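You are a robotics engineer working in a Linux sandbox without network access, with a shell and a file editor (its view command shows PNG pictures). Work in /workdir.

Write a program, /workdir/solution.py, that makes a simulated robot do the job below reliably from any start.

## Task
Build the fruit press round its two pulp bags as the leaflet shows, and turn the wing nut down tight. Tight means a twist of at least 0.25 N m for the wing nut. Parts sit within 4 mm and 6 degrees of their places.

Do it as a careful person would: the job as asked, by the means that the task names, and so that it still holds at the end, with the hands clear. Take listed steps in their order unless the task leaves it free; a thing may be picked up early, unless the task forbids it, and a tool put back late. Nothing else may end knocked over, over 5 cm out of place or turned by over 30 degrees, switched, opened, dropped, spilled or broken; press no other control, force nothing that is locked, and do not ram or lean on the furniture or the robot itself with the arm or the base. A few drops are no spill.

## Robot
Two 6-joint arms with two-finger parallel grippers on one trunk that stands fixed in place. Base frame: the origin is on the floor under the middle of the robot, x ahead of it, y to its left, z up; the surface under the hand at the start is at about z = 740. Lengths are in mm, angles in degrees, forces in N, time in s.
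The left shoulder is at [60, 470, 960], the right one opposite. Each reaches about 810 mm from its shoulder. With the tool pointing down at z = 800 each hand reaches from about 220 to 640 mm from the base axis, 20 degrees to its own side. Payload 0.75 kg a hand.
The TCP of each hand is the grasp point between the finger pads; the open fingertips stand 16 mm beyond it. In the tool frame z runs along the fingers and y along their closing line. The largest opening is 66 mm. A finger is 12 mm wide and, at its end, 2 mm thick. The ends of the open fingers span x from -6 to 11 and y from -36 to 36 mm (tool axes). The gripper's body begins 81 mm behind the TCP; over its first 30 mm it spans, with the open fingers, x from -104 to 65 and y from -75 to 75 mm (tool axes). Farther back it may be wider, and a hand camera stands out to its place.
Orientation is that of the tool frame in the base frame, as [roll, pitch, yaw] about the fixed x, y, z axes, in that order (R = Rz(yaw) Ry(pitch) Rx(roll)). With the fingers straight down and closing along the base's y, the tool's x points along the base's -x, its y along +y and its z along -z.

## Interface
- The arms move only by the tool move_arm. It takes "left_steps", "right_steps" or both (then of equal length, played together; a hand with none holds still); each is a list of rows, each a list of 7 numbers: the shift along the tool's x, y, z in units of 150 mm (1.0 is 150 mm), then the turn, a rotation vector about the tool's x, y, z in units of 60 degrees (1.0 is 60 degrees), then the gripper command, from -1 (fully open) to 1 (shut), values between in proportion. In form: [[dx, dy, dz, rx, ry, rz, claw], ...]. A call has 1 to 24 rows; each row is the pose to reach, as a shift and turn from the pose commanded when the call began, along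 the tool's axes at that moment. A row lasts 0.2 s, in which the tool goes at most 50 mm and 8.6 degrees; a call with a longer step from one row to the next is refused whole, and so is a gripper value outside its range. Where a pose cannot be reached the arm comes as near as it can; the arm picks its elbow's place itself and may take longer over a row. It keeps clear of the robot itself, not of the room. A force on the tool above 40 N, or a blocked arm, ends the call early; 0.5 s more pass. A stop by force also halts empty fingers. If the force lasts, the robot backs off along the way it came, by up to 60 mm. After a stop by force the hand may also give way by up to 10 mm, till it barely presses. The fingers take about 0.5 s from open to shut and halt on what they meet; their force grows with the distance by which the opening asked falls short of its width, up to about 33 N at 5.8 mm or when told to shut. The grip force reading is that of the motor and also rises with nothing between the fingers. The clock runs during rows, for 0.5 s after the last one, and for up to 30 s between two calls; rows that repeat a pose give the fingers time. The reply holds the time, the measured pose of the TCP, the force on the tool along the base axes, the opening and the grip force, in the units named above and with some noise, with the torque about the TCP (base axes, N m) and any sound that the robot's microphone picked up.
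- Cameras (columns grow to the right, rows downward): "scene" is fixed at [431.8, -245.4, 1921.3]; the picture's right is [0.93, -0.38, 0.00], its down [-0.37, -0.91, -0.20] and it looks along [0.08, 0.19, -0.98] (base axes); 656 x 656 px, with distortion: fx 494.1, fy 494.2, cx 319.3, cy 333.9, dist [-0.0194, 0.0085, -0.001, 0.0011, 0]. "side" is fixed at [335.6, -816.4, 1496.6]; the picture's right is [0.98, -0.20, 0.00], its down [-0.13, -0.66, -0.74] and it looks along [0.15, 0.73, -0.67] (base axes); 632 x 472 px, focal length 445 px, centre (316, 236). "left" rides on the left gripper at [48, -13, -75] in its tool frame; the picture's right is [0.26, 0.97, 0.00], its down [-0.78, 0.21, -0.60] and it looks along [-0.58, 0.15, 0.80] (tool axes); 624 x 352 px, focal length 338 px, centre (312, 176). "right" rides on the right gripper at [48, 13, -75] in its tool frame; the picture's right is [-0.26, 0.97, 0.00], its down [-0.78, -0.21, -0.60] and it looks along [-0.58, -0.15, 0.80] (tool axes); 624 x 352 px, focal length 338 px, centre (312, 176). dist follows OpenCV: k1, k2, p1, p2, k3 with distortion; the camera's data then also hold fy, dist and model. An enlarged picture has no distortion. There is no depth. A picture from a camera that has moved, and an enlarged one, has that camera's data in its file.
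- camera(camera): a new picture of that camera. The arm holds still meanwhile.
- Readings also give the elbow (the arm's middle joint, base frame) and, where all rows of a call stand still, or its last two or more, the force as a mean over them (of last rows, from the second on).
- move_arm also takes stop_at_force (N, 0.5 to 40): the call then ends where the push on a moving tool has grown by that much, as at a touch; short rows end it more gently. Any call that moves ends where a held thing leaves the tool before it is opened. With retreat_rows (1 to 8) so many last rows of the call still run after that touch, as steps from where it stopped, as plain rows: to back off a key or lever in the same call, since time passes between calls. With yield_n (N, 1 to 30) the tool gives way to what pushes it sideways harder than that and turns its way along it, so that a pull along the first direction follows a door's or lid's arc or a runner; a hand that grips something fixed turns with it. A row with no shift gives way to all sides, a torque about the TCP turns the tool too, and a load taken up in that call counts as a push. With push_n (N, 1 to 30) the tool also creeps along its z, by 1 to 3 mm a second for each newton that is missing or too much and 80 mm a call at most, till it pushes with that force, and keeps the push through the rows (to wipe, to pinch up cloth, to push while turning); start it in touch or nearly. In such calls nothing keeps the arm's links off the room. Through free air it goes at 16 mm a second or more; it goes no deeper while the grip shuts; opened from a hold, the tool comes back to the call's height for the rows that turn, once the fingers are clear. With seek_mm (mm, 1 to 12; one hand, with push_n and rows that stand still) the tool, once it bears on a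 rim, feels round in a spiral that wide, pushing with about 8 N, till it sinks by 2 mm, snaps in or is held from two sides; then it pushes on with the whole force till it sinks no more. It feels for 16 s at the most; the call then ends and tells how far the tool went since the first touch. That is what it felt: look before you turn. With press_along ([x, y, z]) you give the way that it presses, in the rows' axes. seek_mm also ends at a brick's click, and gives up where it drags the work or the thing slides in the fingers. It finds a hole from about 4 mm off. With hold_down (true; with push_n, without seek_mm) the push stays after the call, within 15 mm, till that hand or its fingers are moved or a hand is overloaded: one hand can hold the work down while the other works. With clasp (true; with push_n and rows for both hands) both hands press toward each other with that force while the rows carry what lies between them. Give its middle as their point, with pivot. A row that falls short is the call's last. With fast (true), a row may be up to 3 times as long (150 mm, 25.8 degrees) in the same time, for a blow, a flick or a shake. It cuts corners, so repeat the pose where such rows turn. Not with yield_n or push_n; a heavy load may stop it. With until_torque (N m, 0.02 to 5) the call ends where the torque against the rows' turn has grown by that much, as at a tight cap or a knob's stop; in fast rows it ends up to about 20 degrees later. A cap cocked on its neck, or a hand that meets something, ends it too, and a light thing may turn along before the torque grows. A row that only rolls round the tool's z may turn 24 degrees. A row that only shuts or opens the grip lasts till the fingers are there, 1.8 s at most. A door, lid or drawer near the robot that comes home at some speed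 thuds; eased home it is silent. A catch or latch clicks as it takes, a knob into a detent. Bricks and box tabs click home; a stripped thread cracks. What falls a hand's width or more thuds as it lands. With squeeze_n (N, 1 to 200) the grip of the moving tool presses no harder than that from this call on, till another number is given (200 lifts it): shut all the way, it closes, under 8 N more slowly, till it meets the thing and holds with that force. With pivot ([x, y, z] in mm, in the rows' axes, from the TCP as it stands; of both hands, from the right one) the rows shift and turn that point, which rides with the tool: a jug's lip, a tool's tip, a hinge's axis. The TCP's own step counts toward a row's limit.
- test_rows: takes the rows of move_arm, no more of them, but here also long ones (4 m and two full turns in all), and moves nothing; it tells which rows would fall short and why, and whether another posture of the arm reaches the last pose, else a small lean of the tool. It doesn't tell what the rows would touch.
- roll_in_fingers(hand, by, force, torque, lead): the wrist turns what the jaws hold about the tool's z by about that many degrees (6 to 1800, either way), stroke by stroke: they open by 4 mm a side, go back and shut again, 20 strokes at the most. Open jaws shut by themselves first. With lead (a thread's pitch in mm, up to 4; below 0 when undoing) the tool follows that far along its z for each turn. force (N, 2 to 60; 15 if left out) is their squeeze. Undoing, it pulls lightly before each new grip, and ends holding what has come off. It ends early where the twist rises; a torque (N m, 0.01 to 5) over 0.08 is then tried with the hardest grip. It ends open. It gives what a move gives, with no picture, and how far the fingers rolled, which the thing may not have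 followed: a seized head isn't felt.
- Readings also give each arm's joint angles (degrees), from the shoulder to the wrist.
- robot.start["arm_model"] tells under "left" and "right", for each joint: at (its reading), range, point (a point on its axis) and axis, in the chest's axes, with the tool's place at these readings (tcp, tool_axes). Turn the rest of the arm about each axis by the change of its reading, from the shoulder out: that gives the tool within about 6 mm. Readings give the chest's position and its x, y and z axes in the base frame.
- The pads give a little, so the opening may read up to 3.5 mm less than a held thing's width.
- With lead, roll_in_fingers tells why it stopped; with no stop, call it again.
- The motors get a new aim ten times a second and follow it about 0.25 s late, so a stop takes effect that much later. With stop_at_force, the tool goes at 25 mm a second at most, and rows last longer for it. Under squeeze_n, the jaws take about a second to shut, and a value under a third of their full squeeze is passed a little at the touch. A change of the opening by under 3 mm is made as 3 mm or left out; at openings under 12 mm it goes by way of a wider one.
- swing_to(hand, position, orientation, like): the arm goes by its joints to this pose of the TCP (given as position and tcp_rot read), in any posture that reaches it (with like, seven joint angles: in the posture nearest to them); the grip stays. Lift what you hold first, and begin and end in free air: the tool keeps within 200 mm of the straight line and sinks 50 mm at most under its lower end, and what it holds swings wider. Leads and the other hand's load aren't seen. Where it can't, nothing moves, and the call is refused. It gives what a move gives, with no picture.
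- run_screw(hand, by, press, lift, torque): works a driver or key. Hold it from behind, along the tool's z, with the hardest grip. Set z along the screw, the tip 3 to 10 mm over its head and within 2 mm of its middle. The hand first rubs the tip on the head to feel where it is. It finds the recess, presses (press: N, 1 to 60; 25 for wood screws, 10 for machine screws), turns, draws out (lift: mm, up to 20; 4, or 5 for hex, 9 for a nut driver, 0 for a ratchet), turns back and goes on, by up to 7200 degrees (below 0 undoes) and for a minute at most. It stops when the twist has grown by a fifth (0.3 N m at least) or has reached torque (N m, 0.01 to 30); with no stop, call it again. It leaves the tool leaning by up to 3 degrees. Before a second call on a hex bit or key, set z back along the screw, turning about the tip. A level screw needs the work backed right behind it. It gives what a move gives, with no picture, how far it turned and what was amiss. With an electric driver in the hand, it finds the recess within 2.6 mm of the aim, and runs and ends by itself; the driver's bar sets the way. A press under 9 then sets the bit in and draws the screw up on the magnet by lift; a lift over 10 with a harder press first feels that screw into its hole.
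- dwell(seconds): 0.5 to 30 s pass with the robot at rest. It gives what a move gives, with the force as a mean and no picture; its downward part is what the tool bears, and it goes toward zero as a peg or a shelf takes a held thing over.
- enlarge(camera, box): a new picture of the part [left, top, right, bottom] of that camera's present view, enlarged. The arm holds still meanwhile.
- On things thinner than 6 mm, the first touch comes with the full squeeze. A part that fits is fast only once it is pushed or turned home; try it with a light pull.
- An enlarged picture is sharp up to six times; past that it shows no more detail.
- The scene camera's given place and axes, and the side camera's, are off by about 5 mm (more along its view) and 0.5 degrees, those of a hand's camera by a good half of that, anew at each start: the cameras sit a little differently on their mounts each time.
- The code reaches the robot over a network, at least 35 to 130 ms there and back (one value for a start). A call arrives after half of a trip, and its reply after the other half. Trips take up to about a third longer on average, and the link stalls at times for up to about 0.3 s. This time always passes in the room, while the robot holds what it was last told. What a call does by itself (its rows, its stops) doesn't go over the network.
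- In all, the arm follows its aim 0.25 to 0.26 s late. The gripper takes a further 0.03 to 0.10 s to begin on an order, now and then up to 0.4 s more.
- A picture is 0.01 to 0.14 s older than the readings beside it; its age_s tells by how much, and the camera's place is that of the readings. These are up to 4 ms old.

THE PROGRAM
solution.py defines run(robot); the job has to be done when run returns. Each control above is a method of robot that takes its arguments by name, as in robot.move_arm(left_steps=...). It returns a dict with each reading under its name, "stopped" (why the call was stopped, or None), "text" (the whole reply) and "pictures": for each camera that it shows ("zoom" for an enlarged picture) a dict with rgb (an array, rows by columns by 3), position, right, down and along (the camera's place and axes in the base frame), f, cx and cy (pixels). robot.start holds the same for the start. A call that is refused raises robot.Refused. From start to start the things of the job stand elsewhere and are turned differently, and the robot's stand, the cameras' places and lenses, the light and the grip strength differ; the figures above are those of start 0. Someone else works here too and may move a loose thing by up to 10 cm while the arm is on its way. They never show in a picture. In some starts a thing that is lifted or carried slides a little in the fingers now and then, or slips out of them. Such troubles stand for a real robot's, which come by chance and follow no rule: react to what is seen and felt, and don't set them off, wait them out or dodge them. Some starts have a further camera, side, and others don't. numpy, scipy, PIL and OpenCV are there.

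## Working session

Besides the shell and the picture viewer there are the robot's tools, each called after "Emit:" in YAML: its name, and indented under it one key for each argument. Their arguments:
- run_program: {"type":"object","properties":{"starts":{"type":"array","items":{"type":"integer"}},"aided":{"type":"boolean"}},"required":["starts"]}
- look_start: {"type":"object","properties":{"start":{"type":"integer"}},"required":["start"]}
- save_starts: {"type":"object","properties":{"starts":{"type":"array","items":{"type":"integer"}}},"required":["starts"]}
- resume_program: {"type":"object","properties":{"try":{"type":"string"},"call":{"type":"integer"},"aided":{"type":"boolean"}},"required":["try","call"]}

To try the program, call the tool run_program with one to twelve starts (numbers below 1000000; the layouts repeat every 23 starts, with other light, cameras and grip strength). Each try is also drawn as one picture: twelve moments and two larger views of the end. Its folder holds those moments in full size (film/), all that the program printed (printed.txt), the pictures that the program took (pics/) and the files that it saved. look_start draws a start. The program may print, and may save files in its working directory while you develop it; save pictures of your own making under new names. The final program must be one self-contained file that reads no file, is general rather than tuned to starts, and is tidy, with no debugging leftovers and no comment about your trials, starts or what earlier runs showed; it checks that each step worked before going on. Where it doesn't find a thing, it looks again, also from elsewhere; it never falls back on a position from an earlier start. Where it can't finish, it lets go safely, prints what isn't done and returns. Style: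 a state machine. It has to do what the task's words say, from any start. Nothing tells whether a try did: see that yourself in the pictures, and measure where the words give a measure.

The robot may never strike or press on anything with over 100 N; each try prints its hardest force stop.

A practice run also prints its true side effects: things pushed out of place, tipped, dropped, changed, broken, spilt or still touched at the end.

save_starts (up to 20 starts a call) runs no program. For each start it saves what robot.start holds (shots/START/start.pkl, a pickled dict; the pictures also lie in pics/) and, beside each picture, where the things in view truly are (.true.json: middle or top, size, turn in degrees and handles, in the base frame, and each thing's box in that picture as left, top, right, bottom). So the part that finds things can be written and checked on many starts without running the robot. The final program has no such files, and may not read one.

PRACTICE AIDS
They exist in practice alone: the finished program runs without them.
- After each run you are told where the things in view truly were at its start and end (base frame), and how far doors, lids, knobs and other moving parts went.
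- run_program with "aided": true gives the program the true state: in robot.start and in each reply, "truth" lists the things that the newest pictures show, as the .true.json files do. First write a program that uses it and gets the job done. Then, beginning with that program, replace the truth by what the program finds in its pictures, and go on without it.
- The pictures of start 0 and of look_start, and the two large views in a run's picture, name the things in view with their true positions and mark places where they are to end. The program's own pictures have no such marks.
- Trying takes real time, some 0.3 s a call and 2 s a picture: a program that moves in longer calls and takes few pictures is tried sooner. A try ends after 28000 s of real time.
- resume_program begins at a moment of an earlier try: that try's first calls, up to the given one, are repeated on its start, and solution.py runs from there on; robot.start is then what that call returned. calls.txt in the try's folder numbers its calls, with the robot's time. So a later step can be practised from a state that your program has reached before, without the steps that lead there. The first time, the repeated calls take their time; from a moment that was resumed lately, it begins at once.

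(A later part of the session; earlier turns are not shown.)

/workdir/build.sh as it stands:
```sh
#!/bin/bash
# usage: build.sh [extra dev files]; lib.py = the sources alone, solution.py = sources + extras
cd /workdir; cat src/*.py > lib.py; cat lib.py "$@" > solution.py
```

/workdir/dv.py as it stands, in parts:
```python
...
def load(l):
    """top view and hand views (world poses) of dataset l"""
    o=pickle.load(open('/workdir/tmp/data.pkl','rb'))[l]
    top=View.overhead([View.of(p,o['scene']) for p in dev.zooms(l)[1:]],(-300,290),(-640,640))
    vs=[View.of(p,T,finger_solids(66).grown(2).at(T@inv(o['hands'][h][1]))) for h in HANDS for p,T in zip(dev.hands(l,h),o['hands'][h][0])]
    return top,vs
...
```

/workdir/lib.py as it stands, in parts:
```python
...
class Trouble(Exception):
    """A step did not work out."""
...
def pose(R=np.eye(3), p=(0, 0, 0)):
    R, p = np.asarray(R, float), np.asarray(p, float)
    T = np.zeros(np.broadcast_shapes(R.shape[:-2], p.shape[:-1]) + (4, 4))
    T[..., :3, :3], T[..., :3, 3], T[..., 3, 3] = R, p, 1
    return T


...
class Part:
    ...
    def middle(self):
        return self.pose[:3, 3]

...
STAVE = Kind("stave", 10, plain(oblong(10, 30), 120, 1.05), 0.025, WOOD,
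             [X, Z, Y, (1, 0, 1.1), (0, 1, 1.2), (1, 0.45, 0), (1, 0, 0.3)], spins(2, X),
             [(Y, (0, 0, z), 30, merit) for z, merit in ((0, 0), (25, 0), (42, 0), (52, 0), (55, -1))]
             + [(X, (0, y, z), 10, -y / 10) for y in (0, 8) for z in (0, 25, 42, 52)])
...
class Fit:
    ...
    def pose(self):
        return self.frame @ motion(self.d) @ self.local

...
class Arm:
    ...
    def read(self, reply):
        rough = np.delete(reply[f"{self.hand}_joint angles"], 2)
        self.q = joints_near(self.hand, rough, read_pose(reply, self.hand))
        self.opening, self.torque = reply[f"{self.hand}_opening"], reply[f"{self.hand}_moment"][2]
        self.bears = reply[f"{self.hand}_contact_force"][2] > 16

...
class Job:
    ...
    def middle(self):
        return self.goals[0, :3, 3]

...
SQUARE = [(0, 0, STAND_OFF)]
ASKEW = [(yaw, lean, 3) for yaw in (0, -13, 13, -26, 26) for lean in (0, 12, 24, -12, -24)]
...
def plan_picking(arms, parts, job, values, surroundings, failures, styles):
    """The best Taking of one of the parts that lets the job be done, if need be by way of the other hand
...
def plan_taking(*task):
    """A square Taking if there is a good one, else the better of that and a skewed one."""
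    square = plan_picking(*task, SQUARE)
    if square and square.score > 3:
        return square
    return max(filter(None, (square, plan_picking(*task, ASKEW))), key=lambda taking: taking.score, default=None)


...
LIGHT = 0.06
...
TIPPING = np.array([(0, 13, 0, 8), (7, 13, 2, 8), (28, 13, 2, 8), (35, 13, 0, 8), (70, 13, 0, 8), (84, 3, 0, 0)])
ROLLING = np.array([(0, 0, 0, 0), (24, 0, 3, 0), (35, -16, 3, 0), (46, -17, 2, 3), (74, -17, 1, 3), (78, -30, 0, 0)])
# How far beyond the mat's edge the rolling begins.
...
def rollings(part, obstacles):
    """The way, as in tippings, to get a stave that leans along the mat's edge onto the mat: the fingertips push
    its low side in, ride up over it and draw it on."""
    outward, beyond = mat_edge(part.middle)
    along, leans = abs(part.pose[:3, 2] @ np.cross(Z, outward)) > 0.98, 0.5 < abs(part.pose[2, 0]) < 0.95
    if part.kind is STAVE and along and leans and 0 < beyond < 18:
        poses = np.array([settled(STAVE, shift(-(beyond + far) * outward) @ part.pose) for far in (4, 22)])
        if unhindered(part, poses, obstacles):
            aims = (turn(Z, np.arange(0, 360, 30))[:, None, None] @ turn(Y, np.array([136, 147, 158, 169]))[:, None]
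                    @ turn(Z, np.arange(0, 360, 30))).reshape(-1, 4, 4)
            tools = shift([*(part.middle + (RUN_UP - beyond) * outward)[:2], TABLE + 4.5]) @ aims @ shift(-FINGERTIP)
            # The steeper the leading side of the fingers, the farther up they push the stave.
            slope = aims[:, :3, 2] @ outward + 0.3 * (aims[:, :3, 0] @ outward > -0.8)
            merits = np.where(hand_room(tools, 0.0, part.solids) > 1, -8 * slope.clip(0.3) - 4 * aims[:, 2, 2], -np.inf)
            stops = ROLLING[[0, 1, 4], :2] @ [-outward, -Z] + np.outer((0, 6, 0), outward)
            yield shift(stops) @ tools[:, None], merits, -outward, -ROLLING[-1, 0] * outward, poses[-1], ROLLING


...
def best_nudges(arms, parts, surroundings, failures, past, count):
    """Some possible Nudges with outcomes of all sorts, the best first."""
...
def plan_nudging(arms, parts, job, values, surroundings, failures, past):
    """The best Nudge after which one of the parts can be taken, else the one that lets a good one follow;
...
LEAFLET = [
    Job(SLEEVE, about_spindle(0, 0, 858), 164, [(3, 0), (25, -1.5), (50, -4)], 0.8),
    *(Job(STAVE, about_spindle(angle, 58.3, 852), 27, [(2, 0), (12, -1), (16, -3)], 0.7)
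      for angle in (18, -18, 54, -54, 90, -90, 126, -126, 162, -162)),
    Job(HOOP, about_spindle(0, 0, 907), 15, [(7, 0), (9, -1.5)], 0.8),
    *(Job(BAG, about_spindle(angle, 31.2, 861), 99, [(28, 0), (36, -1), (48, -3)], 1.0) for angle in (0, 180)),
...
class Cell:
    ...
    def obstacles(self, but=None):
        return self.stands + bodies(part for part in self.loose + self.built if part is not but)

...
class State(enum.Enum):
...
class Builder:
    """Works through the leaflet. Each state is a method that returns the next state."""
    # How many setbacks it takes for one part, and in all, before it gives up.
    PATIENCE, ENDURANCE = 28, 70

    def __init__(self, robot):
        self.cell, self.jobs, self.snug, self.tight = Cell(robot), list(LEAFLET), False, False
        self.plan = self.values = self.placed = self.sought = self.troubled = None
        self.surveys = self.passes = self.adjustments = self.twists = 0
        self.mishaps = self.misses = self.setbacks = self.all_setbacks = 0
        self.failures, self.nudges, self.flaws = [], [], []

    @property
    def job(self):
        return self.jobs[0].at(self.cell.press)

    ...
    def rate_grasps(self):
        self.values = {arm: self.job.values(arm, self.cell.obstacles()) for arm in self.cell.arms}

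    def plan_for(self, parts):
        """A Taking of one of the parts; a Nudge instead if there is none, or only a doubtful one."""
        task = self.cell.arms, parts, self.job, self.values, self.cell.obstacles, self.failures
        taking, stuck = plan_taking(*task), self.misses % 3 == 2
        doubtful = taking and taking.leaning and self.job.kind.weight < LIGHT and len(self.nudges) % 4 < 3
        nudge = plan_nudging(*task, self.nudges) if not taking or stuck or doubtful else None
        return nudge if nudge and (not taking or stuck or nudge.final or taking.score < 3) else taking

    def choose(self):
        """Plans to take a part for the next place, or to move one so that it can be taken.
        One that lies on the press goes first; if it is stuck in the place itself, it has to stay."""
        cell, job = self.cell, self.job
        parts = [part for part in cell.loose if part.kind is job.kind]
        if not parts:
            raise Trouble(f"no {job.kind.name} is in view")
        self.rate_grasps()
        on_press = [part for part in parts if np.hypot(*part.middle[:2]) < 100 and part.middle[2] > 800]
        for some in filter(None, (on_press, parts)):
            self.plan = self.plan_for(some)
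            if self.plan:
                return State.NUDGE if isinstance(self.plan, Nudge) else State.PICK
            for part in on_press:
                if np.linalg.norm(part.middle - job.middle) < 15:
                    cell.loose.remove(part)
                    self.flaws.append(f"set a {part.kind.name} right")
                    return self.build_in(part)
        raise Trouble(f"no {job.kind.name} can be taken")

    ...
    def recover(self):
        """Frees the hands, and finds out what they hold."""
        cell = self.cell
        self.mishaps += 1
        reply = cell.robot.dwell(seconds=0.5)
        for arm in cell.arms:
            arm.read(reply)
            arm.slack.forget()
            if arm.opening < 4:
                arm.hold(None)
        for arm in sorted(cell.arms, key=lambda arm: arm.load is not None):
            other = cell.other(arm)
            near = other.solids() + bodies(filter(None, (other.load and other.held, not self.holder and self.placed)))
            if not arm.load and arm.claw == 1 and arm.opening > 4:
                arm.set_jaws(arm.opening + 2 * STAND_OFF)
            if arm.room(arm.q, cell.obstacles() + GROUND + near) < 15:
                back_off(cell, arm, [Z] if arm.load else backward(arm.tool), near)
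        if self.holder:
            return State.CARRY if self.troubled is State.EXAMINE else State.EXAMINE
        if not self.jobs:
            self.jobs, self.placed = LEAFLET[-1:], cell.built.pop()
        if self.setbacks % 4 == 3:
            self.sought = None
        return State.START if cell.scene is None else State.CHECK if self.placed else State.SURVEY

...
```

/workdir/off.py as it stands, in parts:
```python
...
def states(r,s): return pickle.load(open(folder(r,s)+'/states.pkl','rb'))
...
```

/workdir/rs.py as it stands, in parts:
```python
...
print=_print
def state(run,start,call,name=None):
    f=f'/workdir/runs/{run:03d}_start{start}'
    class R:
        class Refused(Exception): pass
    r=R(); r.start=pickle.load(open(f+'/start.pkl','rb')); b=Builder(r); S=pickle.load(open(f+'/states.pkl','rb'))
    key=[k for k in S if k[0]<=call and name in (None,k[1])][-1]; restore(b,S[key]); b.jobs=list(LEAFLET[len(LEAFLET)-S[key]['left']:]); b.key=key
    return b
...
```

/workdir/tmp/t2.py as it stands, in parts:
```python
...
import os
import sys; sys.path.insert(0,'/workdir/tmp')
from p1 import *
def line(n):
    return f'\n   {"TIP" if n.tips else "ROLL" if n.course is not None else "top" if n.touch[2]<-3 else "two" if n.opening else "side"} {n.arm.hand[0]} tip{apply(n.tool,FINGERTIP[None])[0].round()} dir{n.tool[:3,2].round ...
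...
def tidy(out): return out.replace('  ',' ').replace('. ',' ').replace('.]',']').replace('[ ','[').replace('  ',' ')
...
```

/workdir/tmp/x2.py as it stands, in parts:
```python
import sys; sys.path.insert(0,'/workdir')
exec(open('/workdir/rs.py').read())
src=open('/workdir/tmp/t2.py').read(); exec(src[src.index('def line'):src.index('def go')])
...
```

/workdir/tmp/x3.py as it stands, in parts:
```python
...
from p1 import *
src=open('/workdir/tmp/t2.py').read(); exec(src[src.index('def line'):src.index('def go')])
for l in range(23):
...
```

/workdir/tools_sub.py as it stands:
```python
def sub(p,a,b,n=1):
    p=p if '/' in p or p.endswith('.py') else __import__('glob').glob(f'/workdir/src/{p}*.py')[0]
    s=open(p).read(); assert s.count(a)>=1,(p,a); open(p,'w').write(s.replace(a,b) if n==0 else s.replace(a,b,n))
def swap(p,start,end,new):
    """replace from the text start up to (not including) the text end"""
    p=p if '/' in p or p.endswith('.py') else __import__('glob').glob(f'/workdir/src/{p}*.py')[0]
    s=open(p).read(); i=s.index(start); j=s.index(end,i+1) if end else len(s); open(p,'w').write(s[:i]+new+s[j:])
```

Emit:
run_program:
  starts: [4,27,50,73,119,303,510]

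```text
start 4: the program ran to its end; ended at 132 s after 83 calls; force stops 0; side effects: press stave4 is still touched; picture: runs/034_start4/film.png
truly, at the start (base frame, mm): spindle sleeve middle [355.0, -175.0, 792.0], turned -90.0 degrees; stave middle [601.0, 107.0, 757.0], turned -175.0 degrees; stave middle [296.0, 111.0, 752.0], turned 0.0 degrees; stave middle [525.0, 217.0, 812.0], turned -111.0 degrees; stave middle [432.0, 168.0, 757.0], turned 174.0 degrees; stave middle [340.0, 135.0, 757.0], turned 174.0 degrees; stave middle [697.0, 421.0, 745.0], turned -63.0 degrees; stave middle [644.0, 86.0, 800.0], turned 174.0 degrees; stave middle [584.0, 422.0, 755.0], turned 90.0 degrees; stave middle [561.0, 150.0, 812.0], turned -22.0 degrees; stave middle [708.0, 298.0, 745.0], turned 161.0 degrees; top hoop middle [388.0, 308.0, 761.0], turned -124.0 degrees; pulp bag middle [624.0, -213.0, 795.0], turned 114.0 degrees; half-round board middle [325.0, -51.0, 763.0], turned -165.0 degrees; press block middle [322.0, -119.0, 764.0], turned -173.0 degrees; pulp bag middle [696.0, -335.0, 760.0], turned 99.0 degrees
truly, at the end (base frame, mm): spindle sleeve middle [355.0, -175.0, 792.0], turned -90.0 degrees; stave middle [601.0, 107.0, 757.0], turned -175.0 degrees; stave middle [344.0, 115.0, 757.0], turned 174.0 degrees; stave middle [525.0, 217.0, 812.0], turned -111.0 degrees; stave middle [432.0, 168.0, 757.0], turned 174.0 degrees; stave middle [130.0, -490.0, 1084.0], turned -33.0 degrees; stave middle [697.0, 421.0, 745.0], turned -63.0 degrees; stave middle [644.0, 86.0, 800.0], turned 174.0 degrees; stave middle [584.0, 422.0, 755.0], turned 90.0 degrees; stave middle [561.0, 150.0, 812.0], turned -22.0 degrees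; stave middle [708.0, 298.0, 745.0], turned 161.0 degrees; top hoop middle [388.0, 308.0, 761.0], turned -124.0 degrees; pulp bag middle [624.0, -213.0, 795.0], turned 114.0 degrees; half-round board middle [325.0, -51.0, 763.0], turned -165.0 degrees; press block middle [322.0, -119.0, 764.0], turned -173.0 degrees; pulp bag middle [696.0, -335.0, 760.0], turned 99.0 degrees
variant 0
solution.py:3366: RuntimeWarning: invalid value encountered in multiply
  values={left:b.values[left]*0-30,right:b.values[right]}
stave [-224.  131.  752.] [ 0.8 -0.5 -0. ] rolls 3
dir [-0.3 -0.2 -0.9] x [-0.8 -0.5  0.4] score 12.5
seen [-223.  130.  753.] [ 0.9 -0.5  0. ]
time 132 calls 83 pics 31 cpu 28

start 27: the program ran to its end; ended at 122 s after 81 calls; force stops 0; side effects: press stave4 is still touched; picture: runs/034_start27/film.png
truly, at the start (base frame, mm): spindle sleeve middle [355.0, -175.0, 792.0], turned -90.0 degrees; stave middle [601.0, 107.0, 757.0], turned -175.0 degrees; stave middle [296.0, 111.0, 752.0], turned 0.0 degrees; stave middle [525.0, 217.0, 812.0], turned -111.0 degrees; stave middle [432.0, 168.0, 757.0], turned 174.0 degrees; stave middle [340.0, 135.0, 757.0], turned 174.0 degrees; stave middle [696.0, 422.0, 745.0], turned -63.0 degrees; stave middle [644.0, 86.0, 800.0], turned 174.0 degrees; stave middle [584.0, 422.0, 755.0], turned 90.0 degrees; stave middle [561.0, 150.0, 812.0], turned -22.0 degrees; stave middle [708.0, 298.0, 745.0], turned 161.0 degrees; top hoop middle [388.0, 308.0, 761.0], turned -124.0 degrees; pulp bag middle [624.0, -213.0, 795.0], turned 114.0 degrees; half-round board middle [325.0, -51.0, 763.0], turned -165.0 degrees; press block middle [322.0, -119.0, 764.0], turned -173.0 degrees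; pulp bag middle [696.0, -335.0, 760.0], turned 99.0 degrees
truly, at the end (base frame, mm): spindle sleeve middle [355.0, -175.0, 792.0], turned -90.0 degrees; stave middle [601.0, 107.0, 757.0], turned -175.0 degrees; stave middle [361.0, 105.0, 757.0], turned 174.0 degrees; stave middle [525.0, 217.0, 812.0], turned -111.0 degrees; stave middle [432.0, 168.0, 757.0], turned 174.0 degrees; stave middle [132.0, -492.0, 1077.0], turned -12.0 degrees; stave middle [696.0, 422.0, 745.0], turned -63.0 degrees; stave middle [644.0, 86.0, 800.0], turned 174.0 degrees; stave middle [584.0, 422.0, 755.0], turned 90.0 degrees; stave middle [561.0, 150.0, 812.0], turned -22.0 degrees; stave middle [708.0, 298.0, 745.0], turned 161.0 degrees; top hoop middle [388.0, 308.0, 761.0], turned -124.0 degrees; pulp bag middle [624.0, -213.0, 795.0], turned 114.0 degrees; half-round board middle [325.0, -51.0, 763.0], turned -165.0 degrees; press block middle [322.0, -119.0, 764.0], turned -173.0 degrees; pulp bag middle [696.0, -335.0, 760.0], turned 99.0 degrees
variant 1
solution.py:3366: RuntimeWarning: invalid value encountered in multiply
  values={left:b.values[left]*0-30,right:b.values[right]}
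stave [-223.  131.  752.] [ 0.8 -0.5 -0. ] rolls 3
dir [-0.2 -0.1 -1. ] x [-0.8 -0.5  0.2] score 14.0
seen [-223.  129.  747.] [ 0.9 -0.3 -0.1]
time 122 calls 81 pics 31 cpu 31

start 50: the program ran to its end; ended at 137 s after 81 calls; force stops 0; side effects: press stave4 is still touched; picture: runs/034_start50/film.png
truly, at the start (base frame, mm): spindle sleeve middle [355.0, -175.0, 792.0], turned -90.0 degrees; stave middle [601.0, 107.0, 757.0], turned -175.0 degrees; stave middle [296.0, 111.0, 752.0], turned 0.0 degrees; stave middle [525.0, 217.0, 812.0], turned -111.0 degrees; stave middle [432.0, 168.0, 757.0], turned 174.0 degrees; stave middle [340.0, 135.0, 757.0], turned 174.0 degrees; stave middle [696.0, 422.0, 745.0], turned -63.0 degrees; stave middle [644.0, 86.0, 800.0], turned 174.0 degrees; stave middle [584.0, 422.0, 755.0], turned 90.0 degrees; stave middle [561.0, 150.0, 812.0], turned -22.0 degrees; stave middle [708.0, 298.0, 745.0], turned 161.0 degrees; top hoop middle [388.0, 308.0, 761.0], turned -124.0 degrees; pulp bag middle [624.0, -213.0, 795.0], turned 114.0 degrees; half-round board middle [325.0, -51.0, 763.0], turned -165.0 degrees; press block middle [322.0, -119.0, 764.0], turned -173.0 degrees; pulp bag middle [696.0, -335.0, 760.0], turned 99.0 degrees
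truly, at the end (base frame, mm): spindle sleeve middle [355.0, -175.0, 792.0], turned -90.0 degrees; stave middle [601.0, 107.0, 757.0], turned -175.0 degrees; stave middle [366.0, 107.0, 757.0], turned 174.0 degrees; stave middle [525.0, 217.0, 812.0], turned -111.0 degrees; stave middle [435.0, 169.0, 757.0], turned 174.0 degrees; stave middle [133.0, -490.0, 1082.0], turned -32.0 degrees; stave middle [696.0, 422.0, 745.0], turned -63.0 degrees; stave middle [644.0, 86.0, 800.0], turned 174.0 degrees; stave middle [584.0, 422.0, 755.0], turned 90.0 degrees; stave middle [561.0, 150.0, 812.0], turned -22.0 degrees; stave middle [708.0, 298.0, 745.0], turned 161.0 degrees; top hoop middle [388.0, 308.0, 761.0], turned -124.0 degrees; pulp bag middle [624.0, -213.0, 795.0], turned 114.0 degrees; half-round board middle [325.0, -51.0, 763.0], turned -165.0 degrees; press block middle [322.0, -119.0, 764.0], turned -173.0 degrees; pulp bag middle [696.0, -335.0, 760.0], turned 99.0 degrees
variant 2
solution.py:3366: RuntimeWarning: invalid value encountered in multiply
  values={left:b.values[left]*0-30,right:b.values[right]}
stave [-223.  131.  752.] [ 0.8 -0.5 -0. ] rolls 3
dir [-0.1 -0.2 -1. ] x [-0.9 -0.5  0.2] score 14.6
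seen [-224.  129.  751.] [ 0.9 -0.4 -0. ]
time 137 calls 81 pics 31 cpu 38

start 73: the program ran to its end; ended at 139 s after 82 calls; force stops 0; side effects: press stave4 is still touched; picture: runs/034_start73/film.png
truly, at the start (base frame, mm): spindle sleeve middle [355.0, -175.0, 792.0], turned -90.0 degrees; stave middle [601.0, 107.0, 757.0], turned -175.0 degrees; stave middle [296.0, 111.0, 752.0], turned 0.0 degrees; stave middle [525.0, 217.0, 812.0], turned -111.0 degrees; stave middle [432.0, 168.0, 757.0], turned 174.0 degrees; stave middle [340.0, 135.0, 757.0], turned 174.0 degrees; stave middle [696.0, 422.0, 745.0], turned -63.0 degrees; stave middle [644.0, 86.0, 800.0], turned 174.0 degrees; stave middle [584.0, 422.0, 755.0], turned 90.0 degrees; stave middle [561.0, 150.0, 812.0], turned -22.0 degrees; stave middle [708.0, 298.0, 745.0], turned 161.0 degrees; top hoop middle [388.0, 308.0, 761.0], turned -124.0 degrees; pulp bag middle [624.0, -213.0, 795.0], turned 114.0 degrees; half-round board middle [325.0, -51.0, 763.0], turned -165.0 degrees; press block middle [322.0, -119.0, 764.0], turned -173.0 degrees; pulp bag middle [696.0, -335.0, 760.0], turned 99.0 degrees
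truly, at the end (base frame, mm): spindle sleeve middle [355.0, -175.0, 792.0], turned -90.0 degrees; stave middle [601.0, 107.0, 757.0], turned -175.0 degrees; stave middle [364.0, 109.0, 757.0], turned 174.0 degrees; stave middle [525.0, 217.0, 812.0], turned -111.0 degrees; stave middle [432.0, 168.0, 757.0], turned 175.0 degrees; stave middle [128.0, -489.0, 1085.0], turned -31.0 degrees; stave middle [696.0, 422.0, 745.0], turned -63.0 degrees; stave middle [644.0, 86.0, 800.0], turned 174.0 degrees; stave middle [584.0, 422.0, 755.0], turned 90.0 degrees; stave middle [561.0, 150.0, 812.0], turned -22.0 degrees; stave middle [708.0, 298.0, 745.0], turned 161.0 degrees; top hoop middle [388.0, 308.0, 761.0], turned -124.0 degrees; pulp bag middle [624.0, -213.0, 795.0], turned 114.0 degrees; half-round board middle [325.0, -51.0, 763.0], turned -165.0 degrees; press block middle [322.0, -119.0, 764.0], turned -173.0 degrees; pulp bag middle [696.0, -335.0, 760.0], turned 99.0 degrees
variant 0
solution.py:3366: RuntimeWarning: invalid value encountered in multiply
  values={left:b.values[left]*0-30,right:b.values[right]}
stave [-223.  131.  752.] [0.8 0.5 0. ] rolls 3
dir [-0.2 -0.1 -1. ] x [-0.8 -0.5  0.2] score 14.0
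seen [-224.  131.  753.] [0.9 0.5 0. ]
time 139 calls 82 pics 31 cpu 43

start 119: the program ran to its end; ended at 133 s after 80 calls; force stops 0; side effects: press stave4 is still touched; picture: runs/034_start119/film.png
truly, at the start (base frame, mm): spindle sleeve middle [355.0, -175.0, 792.0], turned -90.0 degrees; stave middle [601.0, 107.0, 757.0], turned -175.0 degrees; stave middle [296.0, 111.0, 752.0], turned 0.0 degrees; stave middle [525.0, 217.0, 812.0], turned -111.0 degrees; stave middle [432.0, 168.0, 757.0], turned 174.0 degrees; stave middle [340.0, 135.0, 757.0], turned 174.0 degrees; stave middle [696.0, 422.0, 745.0], turned -63.0 degrees; stave middle [644.0, 86.0, 800.0], turned 174.0 degrees; stave middle [584.0, 422.0, 755.0], turned 90.0 degrees; stave middle [561.0, 150.0, 812.0], turned -22.0 degrees; stave middle [708.0, 298.0, 745.0], turned 161.0 degrees; top hoop middle [388.0, 308.0, 761.0], turned -124.0 degrees; pulp bag middle [624.0, -213.0, 795.0], turned 114.0 degrees; half-round board middle [325.0, -51.0, 763.0], turned -165.0 degrees; press block middle [322.0, -119.0, 764.0], turned -173.0 degrees; pulp bag middle [696.0, -335.0, 760.0], turned 99.0 degrees
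truly, at the end (base frame, mm): spindle sleeve middle [355.0, -175.0, 792.0], turned -90.0 degrees; stave middle [601.0, 107.0, 757.0], turned -175.0 degrees; stave middle [347.0, 108.0, 757.0], turned 174.0 degrees; stave middle [525.0, 217.0, 812.0], turned -111.0 degrees; stave middle [432.0, 168.0, 757.0], turned 174.0 degrees; stave middle [130.0, -489.0, 1083.0], turned -35.0 degrees; stave middle [696.0, 422.0, 745.0], turned -63.0 degrees; stave middle [644.0, 86.0, 800.0], turned 174.0 degrees; stave middle [584.0, 422.0, 755.0], turned 90.0 degrees; stave middle [561.0, 150.0, 812.0], turned -22.0 degrees; stave middle [708.0, 298.0, 745.0], turned 161.0 degrees; top hoop middle [388.0, 308.0, 761.0], turned -124.0 degrees; pulp bag middle [624.0, -213.0, 795.0], turned 114.0 degrees; half-round board middle [325.0, -51.0, 763.0], turned -165.0 degrees; press block middle [322.0, -119.0, 764.0], turned -173.0 degrees; pulp bag middle [696.0, -335.0, 760.0], turned 99.0 degrees
variant 1
solution.py:3366: RuntimeWarning: invalid value encountered in multiply
  values={left:b.values[left]*0-30,right:b.values[right]}
stave [-223.  131.  752.] [0.8 0.5 0. ] rolls 3
dir [-0.2  0.  -1. ] x [-1.   0.   0.2] score 13.7
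seen [-224.  131.  754.] [0.8 0.5 0. ]
time 133 calls 80 pics 31 cpu 36

start 303: the program ran to its end; ended at 128 s after 81 calls; force stops 0; side effects: press stave4 is still touched; picture: runs/034_start303/film.png
truly, at the start (base frame, mm): spindle sleeve middle [355.0, -175.0, 792.0], turned -90.0 degrees; stave middle [601.0, 107.0, 757.0], turned -175.0 degrees; stave middle [296.0, 111.0, 752.0], turned 0.0 degrees; stave middle [525.0, 217.0, 812.0], turned -111.0 degrees; stave middle [432.0, 168.0, 757.0], turned 174.0 degrees; stave middle [340.0, 135.0, 757.0], turned 174.0 degrees; stave middle [696.0, 422.0, 745.0], turned -63.0 degrees; stave middle [644.0, 86.0, 800.0], turned 174.0 degrees; stave middle [584.0, 422.0, 755.0], turned 90.0 degrees; stave middle [561.0, 150.0, 812.0], turned -22.0 degrees; stave middle [708.0, 298.0, 745.0], turned 161.0 degrees; top hoop middle [388.0, 308.0, 761.0], turned -124.0 degrees; pulp bag middle [624.0, -213.0, 795.0], turned 114.0 degrees; half-round board middle [325.0, -51.0, 763.0], turned -165.0 degrees; press block middle [322.0, -119.0, 764.0], turned -173.0 degrees; pulp bag middle [696.0, -335.0, 760.0], turned 99.0 degrees
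truly, at the end (base frame, mm): spindle sleeve middle [355.0, -175.0, 792.0], turned -90.0 degrees; stave middle [601.0, 107.0, 757.0], turned -175.0 degrees; stave middle [368.0, 114.0, 757.0], turned 11.0 degrees; stave middle [525.0, 217.0, 812.0], turned -111.0 degrees; stave middle [434.0, 169.0, 757.0], turned -115.0 degrees; stave middle [132.0, -489.0, 1079.0], turned -13.0 degrees; stave middle [696.0, 422.0, 745.0], turned -63.0 degrees; stave middle [644.0, 86.0, 800.0], turned 174.0 degrees; stave middle [584.0, 422.0, 755.0], turned 90.0 degrees; stave middle [561.0, 150.0, 812.0], turned -22.0 degrees; stave middle [708.0, 298.0, 745.0], turned 161.0 degrees; top hoop middle [388.0, 308.0, 761.0], turned -124.0 degrees; pulp bag middle [624.0, -213.0, 795.0], turned 114.0 degrees; half-round board middle [325.0, -51.0, 763.0], turned -165.0 degrees; press block middle [322.0, -119.0, 764.0], turned -173.0 degrees; pulp bag middle [696.0, -335.0, 760.0], turned 99.0 degrees
variant 2
solution.py:3366: RuntimeWarning: invalid value encountered in multiply
  values={left:b.values[left]*0-30,right:b.values[right]}
stave [-223.  131.  753.] [ 0.8 -0.5 -0. ] rolls 3
dir [-0.2  0.  -1. ] x [-0.8 -0.5  0.2] score 13.8
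seen [-223.  130.  746.] [ 1.  -0.3 -0.1]
time 128 calls 81 pics 31 cpu 27

start 510: the program ran to its end; ended at 138 s after 84 calls; force stops 0; side effects: press stave4 is still touched; picture: runs/034_start510/film.png
truly, at the start (base frame, mm): spindle sleeve middle [355.0, -175.0, 792.0], turned -90.0 degrees; stave middle [601.0, 107.0, 757.0], turned -175.0 degrees; stave middle [296.0, 111.0, 752.0], turned 0.0 degrees; stave middle [525.0, 217.0, 812.0], turned -111.0 degrees; stave middle [432.0, 168.0, 757.0], turned 174.0 degrees; stave middle [340.0, 135.0, 757.0], turned 174.0 degrees; stave middle [696.0, 422.0, 745.0], turned -63.0 degrees; stave middle [644.0, 86.0, 800.0], turned 174.0 degrees; stave middle [584.0, 422.0, 755.0], turned 90.0 degrees; stave middle [561.0, 150.0, 812.0], turned -22.0 degrees; stave middle [708.0, 298.0, 745.0], turned 161.0 degrees; top hoop middle [388.0, 308.0, 761.0], turned -124.0 degrees; pulp bag middle [624.0, -213.0, 795.0], turned 114.0 degrees; half-round board middle [325.0, -51.0, 763.0], turned -165.0 degrees; press block middle [322.0, -119.0, 764.0], turned -173.0 degrees; pulp bag middle [696.0, -335.0, 760.0], turned 99.0 degrees
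truly, at the end (base frame, mm): spindle sleeve middle [355.0, -175.0, 792.0], turned -90.0 degrees; stave middle [601.0, 107.0, 757.0], turned -175.0 degrees; stave middle [317.0, 111.0, 757.0], turned 3.0 degrees; stave middle [525.0, 217.0, 812.0], turned -111.0 degrees; stave middle [432.0, 168.0, 757.0], turned 174.0 degrees; stave middle [126.0, -488.0, 1083.0], turned -31.0 degrees; stave middle [696.0, 422.0, 745.0], turned -63.0 degrees; stave middle [644.0, 86.0, 800.0], turned 174.0 degrees; stave middle [584.0, 422.0, 755.0], turned 90.0 degrees; stave middle [561.0, 150.0, 812.0], turned -22.0 degrees; stave middle [708.0, 298.0, 745.0], turned 161.0 degrees; top hoop middle [388.0, 308.0, 761.0], turned -124.0 degrees; pulp bag middle [624.0, -213.0, 795.0], turned 114.0 degrees; half-round board middle [325.0, -51.0, 763.0], turned -165.0 degrees; press block middle [322.0, -119.0, 764.0], turned -173.0 degrees; pulp bag middle [696.0, -335.0, 760.0], turned 99.0 degrees
variant 0
solution.py:3366: RuntimeWarning: invalid value encountered in multiply
  values={left:b.values[left]*0-30,right:b.values[right]}
stave [-223.  131.  752.] [ 0.8 -0.5 -0. ] rolls 3
dir [-0.5  0.  -0.8] x [ 0.8 -0.  -0.5] score 12.7
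seen [-224.  132.  753.] [ 0.8 -0.5 -0. ]
time 138 calls 84 pics 31 cpu 33
```

```bash
cd /workdir && cat > tmp/ed.py <<'EOF'
from tools_sub import *
sub('52','(46, -17, 2, 3), (74, -17, 1, 3), (78, -30, 0, 0)])','(46, -17, 2, 3), (66, -17, 1, 3), (68, -30, 0, 0)])')
sub('52','for far in (4, 22)])','for far in (4, 32)])')
sub('80','''        taking, stuck = plan_taking(*task), self.misses % 3 == 2
        doubtful = taking and taking.leaning and self.job.kind.weight < LIGHT and len(self.nudges) % 4 < 3
''','''        taking, stuck = plan_taking(*task), self.misses % 3 == 2
        doubtful = (taking and self.job.kind.weight < LIGHT and len(self.nudges) % 4 < 3 and
                    (taking.leaning or taking.score < 8 and any(rollings(taking.part, self.cell.obstacles(taking.part)))))
''')
sub('80','''        if not parts:
            raise Trouble(f"no {job.kind.name} is in view")''','''        if not parts:
            self.setbacks += self.FUTILE_SEARCH
            raise Trouble(f"no {job.kind.name} is in view")''')
sub('80','''    # How many setbacks it takes for one part, and in all, before it gives up.
    PATIENCE, ENDURANCE = 28, 70
''','''    # How many setbacks it takes for one part, and in all, before it gives up; how many more a futile search counts for.
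    PATIENCE, ENDURANCE, FUTILE_SEARCH = 28, 70, 2
''')
EOF
PYTHONPATH=. python tmp/ed.py; ./build.sh; awk 'length>120{print FILENAME": "FNR}' src/*.py
cat > tmp/x4.py <<'EOF'
import sys; sys.path.insert(0,'/workdir')
exec(open('/workdir/rs.py').read())
src=open('/workdir/tmp/t2.py').read(); exec(src[src.index('def line'):src.index('def go')])
S=pickle.load(open('/workdir/runs/033_start73/states.pkl','rb')); print(list(S)[-9:])
b=state(33,73,240); c=b.cell; print(b.key)
print([ (p.kind.name,p.middle.round()) for p in c.loose if p.middle[0]<-100 and p.middle[1]>0])
p=min([p for p in c.loose if p.kind is STAVE],key=lambda p:np.linalg.norm(p.middle[:2]-[-218,261]))
print(p.pose.round(2),p.quality)
b.jobs=LEAFLET[2:]; b.rate_grasps()
for st in (SQUARE,ASKEW):
    t=plan_picking(c.arms,[p],b.job,b.values,c.obstacles,[],st)
    print(t and (t.arm.hand,t.score,t.leaning,t.taker and t.taker.hand,t.width,t.opening))
ns=best_nudges(c.arms,[p],c.obstacles,[],[],8)
print(tidy(''.join(line(n) for n in ns)))
EOF
./py tmp/x4.py
```

```text
src/80_machine.py: 62
[(177, 'CHOOSE'), (177, 'RECOVER'), (178, 'SURVEY'), (233, 'CHOOSE'), (233, 'RECOVER'), (234, 'SURVEY'), (289, 'CHOOSE'), (289, 'RECOVER'), (290, 'SURVEY')]
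(234, 'SURVEY')
[('hoop', array([-133.,  328.,  762.])), ('stave', array([-219.,  262.,  754.]))]
[[  -0.2   -0.9   -0.3 -219.1]
 [   0.     0.4   -0.9  261.8]
 [   1.    -0.2   -0.1  754.1]
 [   0.     0.     0.     1. ]] 0.6053022342880217
None
None
```

```bash
cd /workdir && cat > tmp/ed.py <<'EOF'
from tools_sub import *
sub('80','''            self.setbacks += self.FUTILE_SEARCH
''','')
sub('80','''    # How many setbacks it takes for one part, and in all, before it gives up; how many more a futile search counts for.
    PATIENCE, ENDURANCE, FUTILE_SEARCH = 28, 70, 2
''','''    # How many setbacks it takes for one part, and in all, before it gives up; how many more it counts for the part
    # if it finds nothing to do.
    PATIENCE, ENDURANCE, AT_A_LOSS = 28, 70, 2
''')
sub('80','''        self.mishaps += 1
        reply''','''        self.mishaps += 1
        self.setbacks += self.AT_A_LOSS * (self.troubled is State.CHOOSE)
        reply''')
swap('80','    def plan_for(self','    def choose','''    def doubts(self, taking):
        """Whether a light part is better moved first: the jaws would come awry, or it is awkward and can be rolled."""
        part = taking.part
        return part.kind.weight < LIGHT and (
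            taking.leaning or taking.score < 8 and any(rollings(part, self.cell.obstacles(part))))

    def plan_for(self, parts):
        """A Taking of one of the parts; a Nudge instead if there is none, or only a doubtful one."""
        task = self.cell.arms, parts, self.job, self.values, self.cell.obstacles, self.failures
        taking, stuck = plan_taking(*task), self.misses % 3 == 2
        doubtful = taking and len(self.nudges) % 4 < 3 and self.doubts(taking)
        nudge = plan_nudging(*task, self.nudges) if not taking or stuck or doubtful else None
        return nudge if nudge and (not taking or stuck or nudge.final or taking.score < 3) else taking

''')
EOF
PYTHONPATH=. python tmp/ed.py; ./build.sh; awk 'length>120{print FILENAME": "FNR}' src/*.py
for f in runs/0{26,27,28,29,30,32}_start*/printed.txt; do grep -q "press is built" $f && echo -n "$(grep -c '^CHOOSE' $f) "; done; echo
cat > tmp/x5.py <<'EOF'
import sys; sys.path.insert(0,'/workdir')
exec(open('/workdir/rs.py').read())
src=open('/workdir/tmp/t2.py').read(); exec(src[src.index('def line'):src.index('def go')])
from multiprocessing import Pool
def one(a):
    b=state(*a,'CHOOSE'); b.jobs=b.jobs if a[0]==32 else LEAFLET[2:]
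    if a[0]==33: b.cell.loose=[p for p in b.cell.loose if p.kind is not STAVE or p.middle[0]<-200]
    t=time.process_time(); s=b.choose()
    return f'{a} {s} {time.process_time()-t:.0f}s '+(tidy(line(b.plan)) if s is State.NUDGE else f'{b.plan.part.middle.round()} {b.plan.score:.1f}')
for o in Pool(2).imap(one,[(32,510,578),(33,50,95),(33,73,95),(33,27,154)]): print(o,flush=True)
EOF
./py tmp/x5.py
```

```text
0 0 0 0 0 0 0 0 0 0 0 0 0 1 0 0 1 0 0 0 0 0 0 0 0 0 0 0 0 
(32, 510, 578) State.NUDGE 12s 
 ROLL l tip[-255 131 744] dir[-0.5 0 -0.8] q3 85 stroke[68 -0 -0] to [-183 131 757] ax[-0 -1 -0] sc 12.7F
(33, 50, 95) State.NUDGE 11s 
 ROLL l tip[-255 131 744] dir[-0.1 -0.2 -1 ] q3 108 stroke[68 -0 -0] to [-183 131 757] ax[-0 -1 -0] sc 14.4F
(33, 73, 95) State.NUDGE 10s 
 ROLL l tip[-255 131 744] dir[-0.2 -0.1 -1 ] q3 103 stroke[68 -0 -0] to [-183 131 757] ax[-0 -1 -0] sc 13.9F
(33, 27, 154) State.NUDGE 11s 
 ROLL l tip[-255 131 744] dir[-0.2 0 -1 ] q3 98 stroke[68 -0 -0] to [-183 131 757] ax[-0 -1 -0] sc 12.8F
```

```bash
cd /workdir && (timeout 150 ./py tmp/t2.py 4 > tmp/t2.out 2>&1 &) ; time timeout 150 ./py mock.py 9 2>&1 | tail -5 | cut -c1-200; cat tmp/t2.out; python -m pyflakes solution.py 2>&1 | head
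```

```text
9: sim 1360s pics 462 calls 1216 cpu 76 | The press is built and the wing nut is tight.
python3.13: No module named pyflakes
real	1m18.927s
user	1m16.096s
sys	0m1.506s
```

```bash
cd /workdir && sed -n 1,22p src/52_nudging.py && sed -n '/^def tippings/,/^def promise/p' src/52_nudging.py && head -20 solution.py && grep -n "open(\|pickle\|truth\|LOG\|import " solution.py
```

```text
# ---------------------------------------------------------------- planning to move a part with the fingertips

FINGERTIP, HOVER = np.array([5.5, 0, 16]), 7.0
# Parts under this weight may be dragged along the bench by their top, and passed to and fro.
LIGHT = 0.06
# Courses to stand a bag up, and to roll a stave onto the mat: at each stop, how far the fingertips have drawn
# and sunk, and how hard they draw and press down.
TIPPING = np.array([(0, 13, 0, 8), (7, 13, 2, 8), (28, 13, 2, 8), (35, 13, 0, 8), (70, 13, 0, 8), (84, 3, 0, 0)])
ROLLING = np.array([(0, 0, 0, 0), (24, 0, 3, 0), (35, -16, 3, 0), (46, -17, 2, 3), (66, -17, 1, 3), (68, -30, 0, 0)])
# How far beyond the mat's edge the rolling begins.
RUN_UP = 40


class Nudge(Taking):
    """How the fingertips move a part without holding it. They come to it like in a Taking, go on by the
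    shift touch, make a level stroke or follow a course along it, and bring it from the pose start to the pose
    outcome. final: it can be taken there."""

    def __init__(self, arm, part, tool, opening, q, score, touch, stroke, outcome, course=None):
        super().__init__(arm, part, inv(part.pose) @ tool, None, opening, 0.0, q, score)
def tippings(part, obstacles):
    """The ways to stand a fallen bag on an end: the fingertips press on it near that end and draw it over.
    For each end: tool paths with their merits, the touch, the stroke, the outcome and the course. The mat's edge
    may be under the bag's side when it stands, but should not lie across its way."""
    askew, pitches, rolls = np.array(list(itertools.product((0, 18, -18, 36, -36), (58, 51, 44), (0, 180, 90, -90)))).T
    for way in np.outer((1, -1), part.pose[:3, 2])[:2 * fallen(part)]:
        ahead, up = unit(way * [1, 1, 0]), unit(Z - way[2] * way)
        hinge, spot = part.middle + 40 * way - 19.5 * up, part.middle + 22 * way + 19.5 * up
        tilts = turn(np.cross(Z, ahead), np.linspace(0, angle_between(way, -Z), 7))
        poses = shift(hinge) @ tilts @ shift(-hinge) @ part.pose
        outside = MAT_COLUMN.distance(apply(poses[-1], part.kind.corners))
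        clear = max(outside.min(), -outside.max())
        if unhindered(part, shift(4 * Z) @ poses[1:], obstacles.grown(3)):
            tools = shift(spot + 11 * Z) @ pointing(azimuth(ahead) + askew, pitches, rolls) @ shift(-FINGERTIP)
            crossing = np.ptp(MAT_COLUMN.distance(poses[-1, :3, 3] + np.outer((0, 1), ahead))) ** 2
            merits = (crossing * (min(clear - 25, 0) / 4 - 8 * (clear < 2))
                      - np.abs(pitches - 57) / 10 - np.abs(askew) / 12 - (rolls % 180 == 0))
            stops = np.vstack([0 * Z, TIPPING[[0, 4, 5], :2] @ [ahead, -Z]])
            yield shift(stops) @ tools[:, None], merits, -Z, TIPPING[-1, 0] * ahead, poses[-1], TIPPING


def rollings(part, obstacles):
    """The way, as in tippings, to get a stave that leans along the mat's edge onto the mat: the fingertips push
    its low side in, ride up over it and draw it on."""
    outward, beyond = mat_edge(part.middle)
    along, leans = abs(part.pose[:3, 2] @ np.cross(Z, outward)) > 0.98, 0.5 < abs(part.pose[2, 0]) < 0.95
    if part.kind is STAVE and along and leans and 0 < beyond < 18:
        poses = np.array([settled(STAVE, shift(-(beyond + far) * outward) @ part.pose) for far in (4, 32)])
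        if unhindered(part, poses, obstacles):
            aims = (turn(Z, np.arange(0, 360, 30))[:, None, None] @ turn(Y, np.array([136, 147, 158, 169]))[:, None]
                    @ turn(Z, np.arange(0, 360, 30))).reshape(-1, 4, 4)
            tools = shift([*(part.middle + (RUN_UP - beyond) * outward)[:2], TABLE + 4.5]) @ aims @ shift(-FINGERTIP)
            # The steeper the leading side of the fingers, the farther up they push the stave.
            slope = aims[:, :3, 2] @ outward + 0.3 * (aims[:, :3, 0] @ outward > -0.8)
            merits = np.where(hand_room(tools, 0.0, part.solids) > 1, -8 * slope.clip(0.3) - 4 * aims[:, 2, 2], -np.inf)
            stops = ROLLING[[0, 1, 4], :2] @ [-outward, -Z] + np.outer((0, 6, 0), outward)
            yield shift(stops) @ tools[:, None], merits, -outward, -ROLLING[-1, 0] * outward, poses[-1], ROLLING


def promise(shoulders, tools, openings, obstacles):
"""Builds the fruit press round its two pulp bags and turns the wing nut down tight.

Lengths are in mm and angles in degrees. The world frame has its z along the
spindle, its x away from the spout, and the heights of the robot's base frame.
A pose is a 4 x 4 matrix; most functions also take stacks of poses.
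"""
import copy
import enum
import functools
import itertools

import cv2
import numpy as np
from scipy.spatial import ConvexHull
from scipy.spatial.transform import Rotation

X, Y, Z = np.eye(3)


class Trouble(Exception):
7:import copy
8:import enum
9:import functools
10:import itertools
12:import cv2
13:import numpy as np
14:from scipy.spatial import ConvexHull
15:from scipy.spatial.transform import Rotation
```

```bash
cd /workdir && sleep 5; cat tmp/t2.out; cp -r src tmp/src_v12; ./build.sh; cp solution.py tmp/final_v12.py; cmp lib.py solution.py; wc -l solution.py; tail -5 solution.py; python -c "print([(s,s%23) for s in range(600,612)])"
```

```text
4 stave [-224 131 752]ax[-0 1 0]
 ROLL l tip[-255 131 744] dir[-0.3 -0.2 -0.9] q3 102 stroke[68 -0 -0] to [-183 131 757] ax[0 1 0] sc 12.5F 3s -> take 12 lean False
4 bag [174 -315 763]ax[-1 -0.2 -0.1]
 side r tip[124 -348 760] dir[0.7 0.4 -0.6] q3 98 stroke[64 -9 -0] to [219 -310 760] ax[-0.8 -0.6 0 ] sc 2.7 7s
 TIP r tip[202 -323 790] dir[0.4 0.3 -0.8] q3 56 stroke[-67 -51 0] to [172 -346 780] ax[-0 -0 -1] sc 13.6F 1s -> take 7 lean False
3187 solution.py
        return State.END


def run(robot):
    Builder(robot).run()
[(600, 2), (601, 3), (602, 4), (603, 5), (604, 6), (605, 7), (606, 8), (607, 9), (608, 10), (609, 11), (610, 12), (611, 13)]
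```

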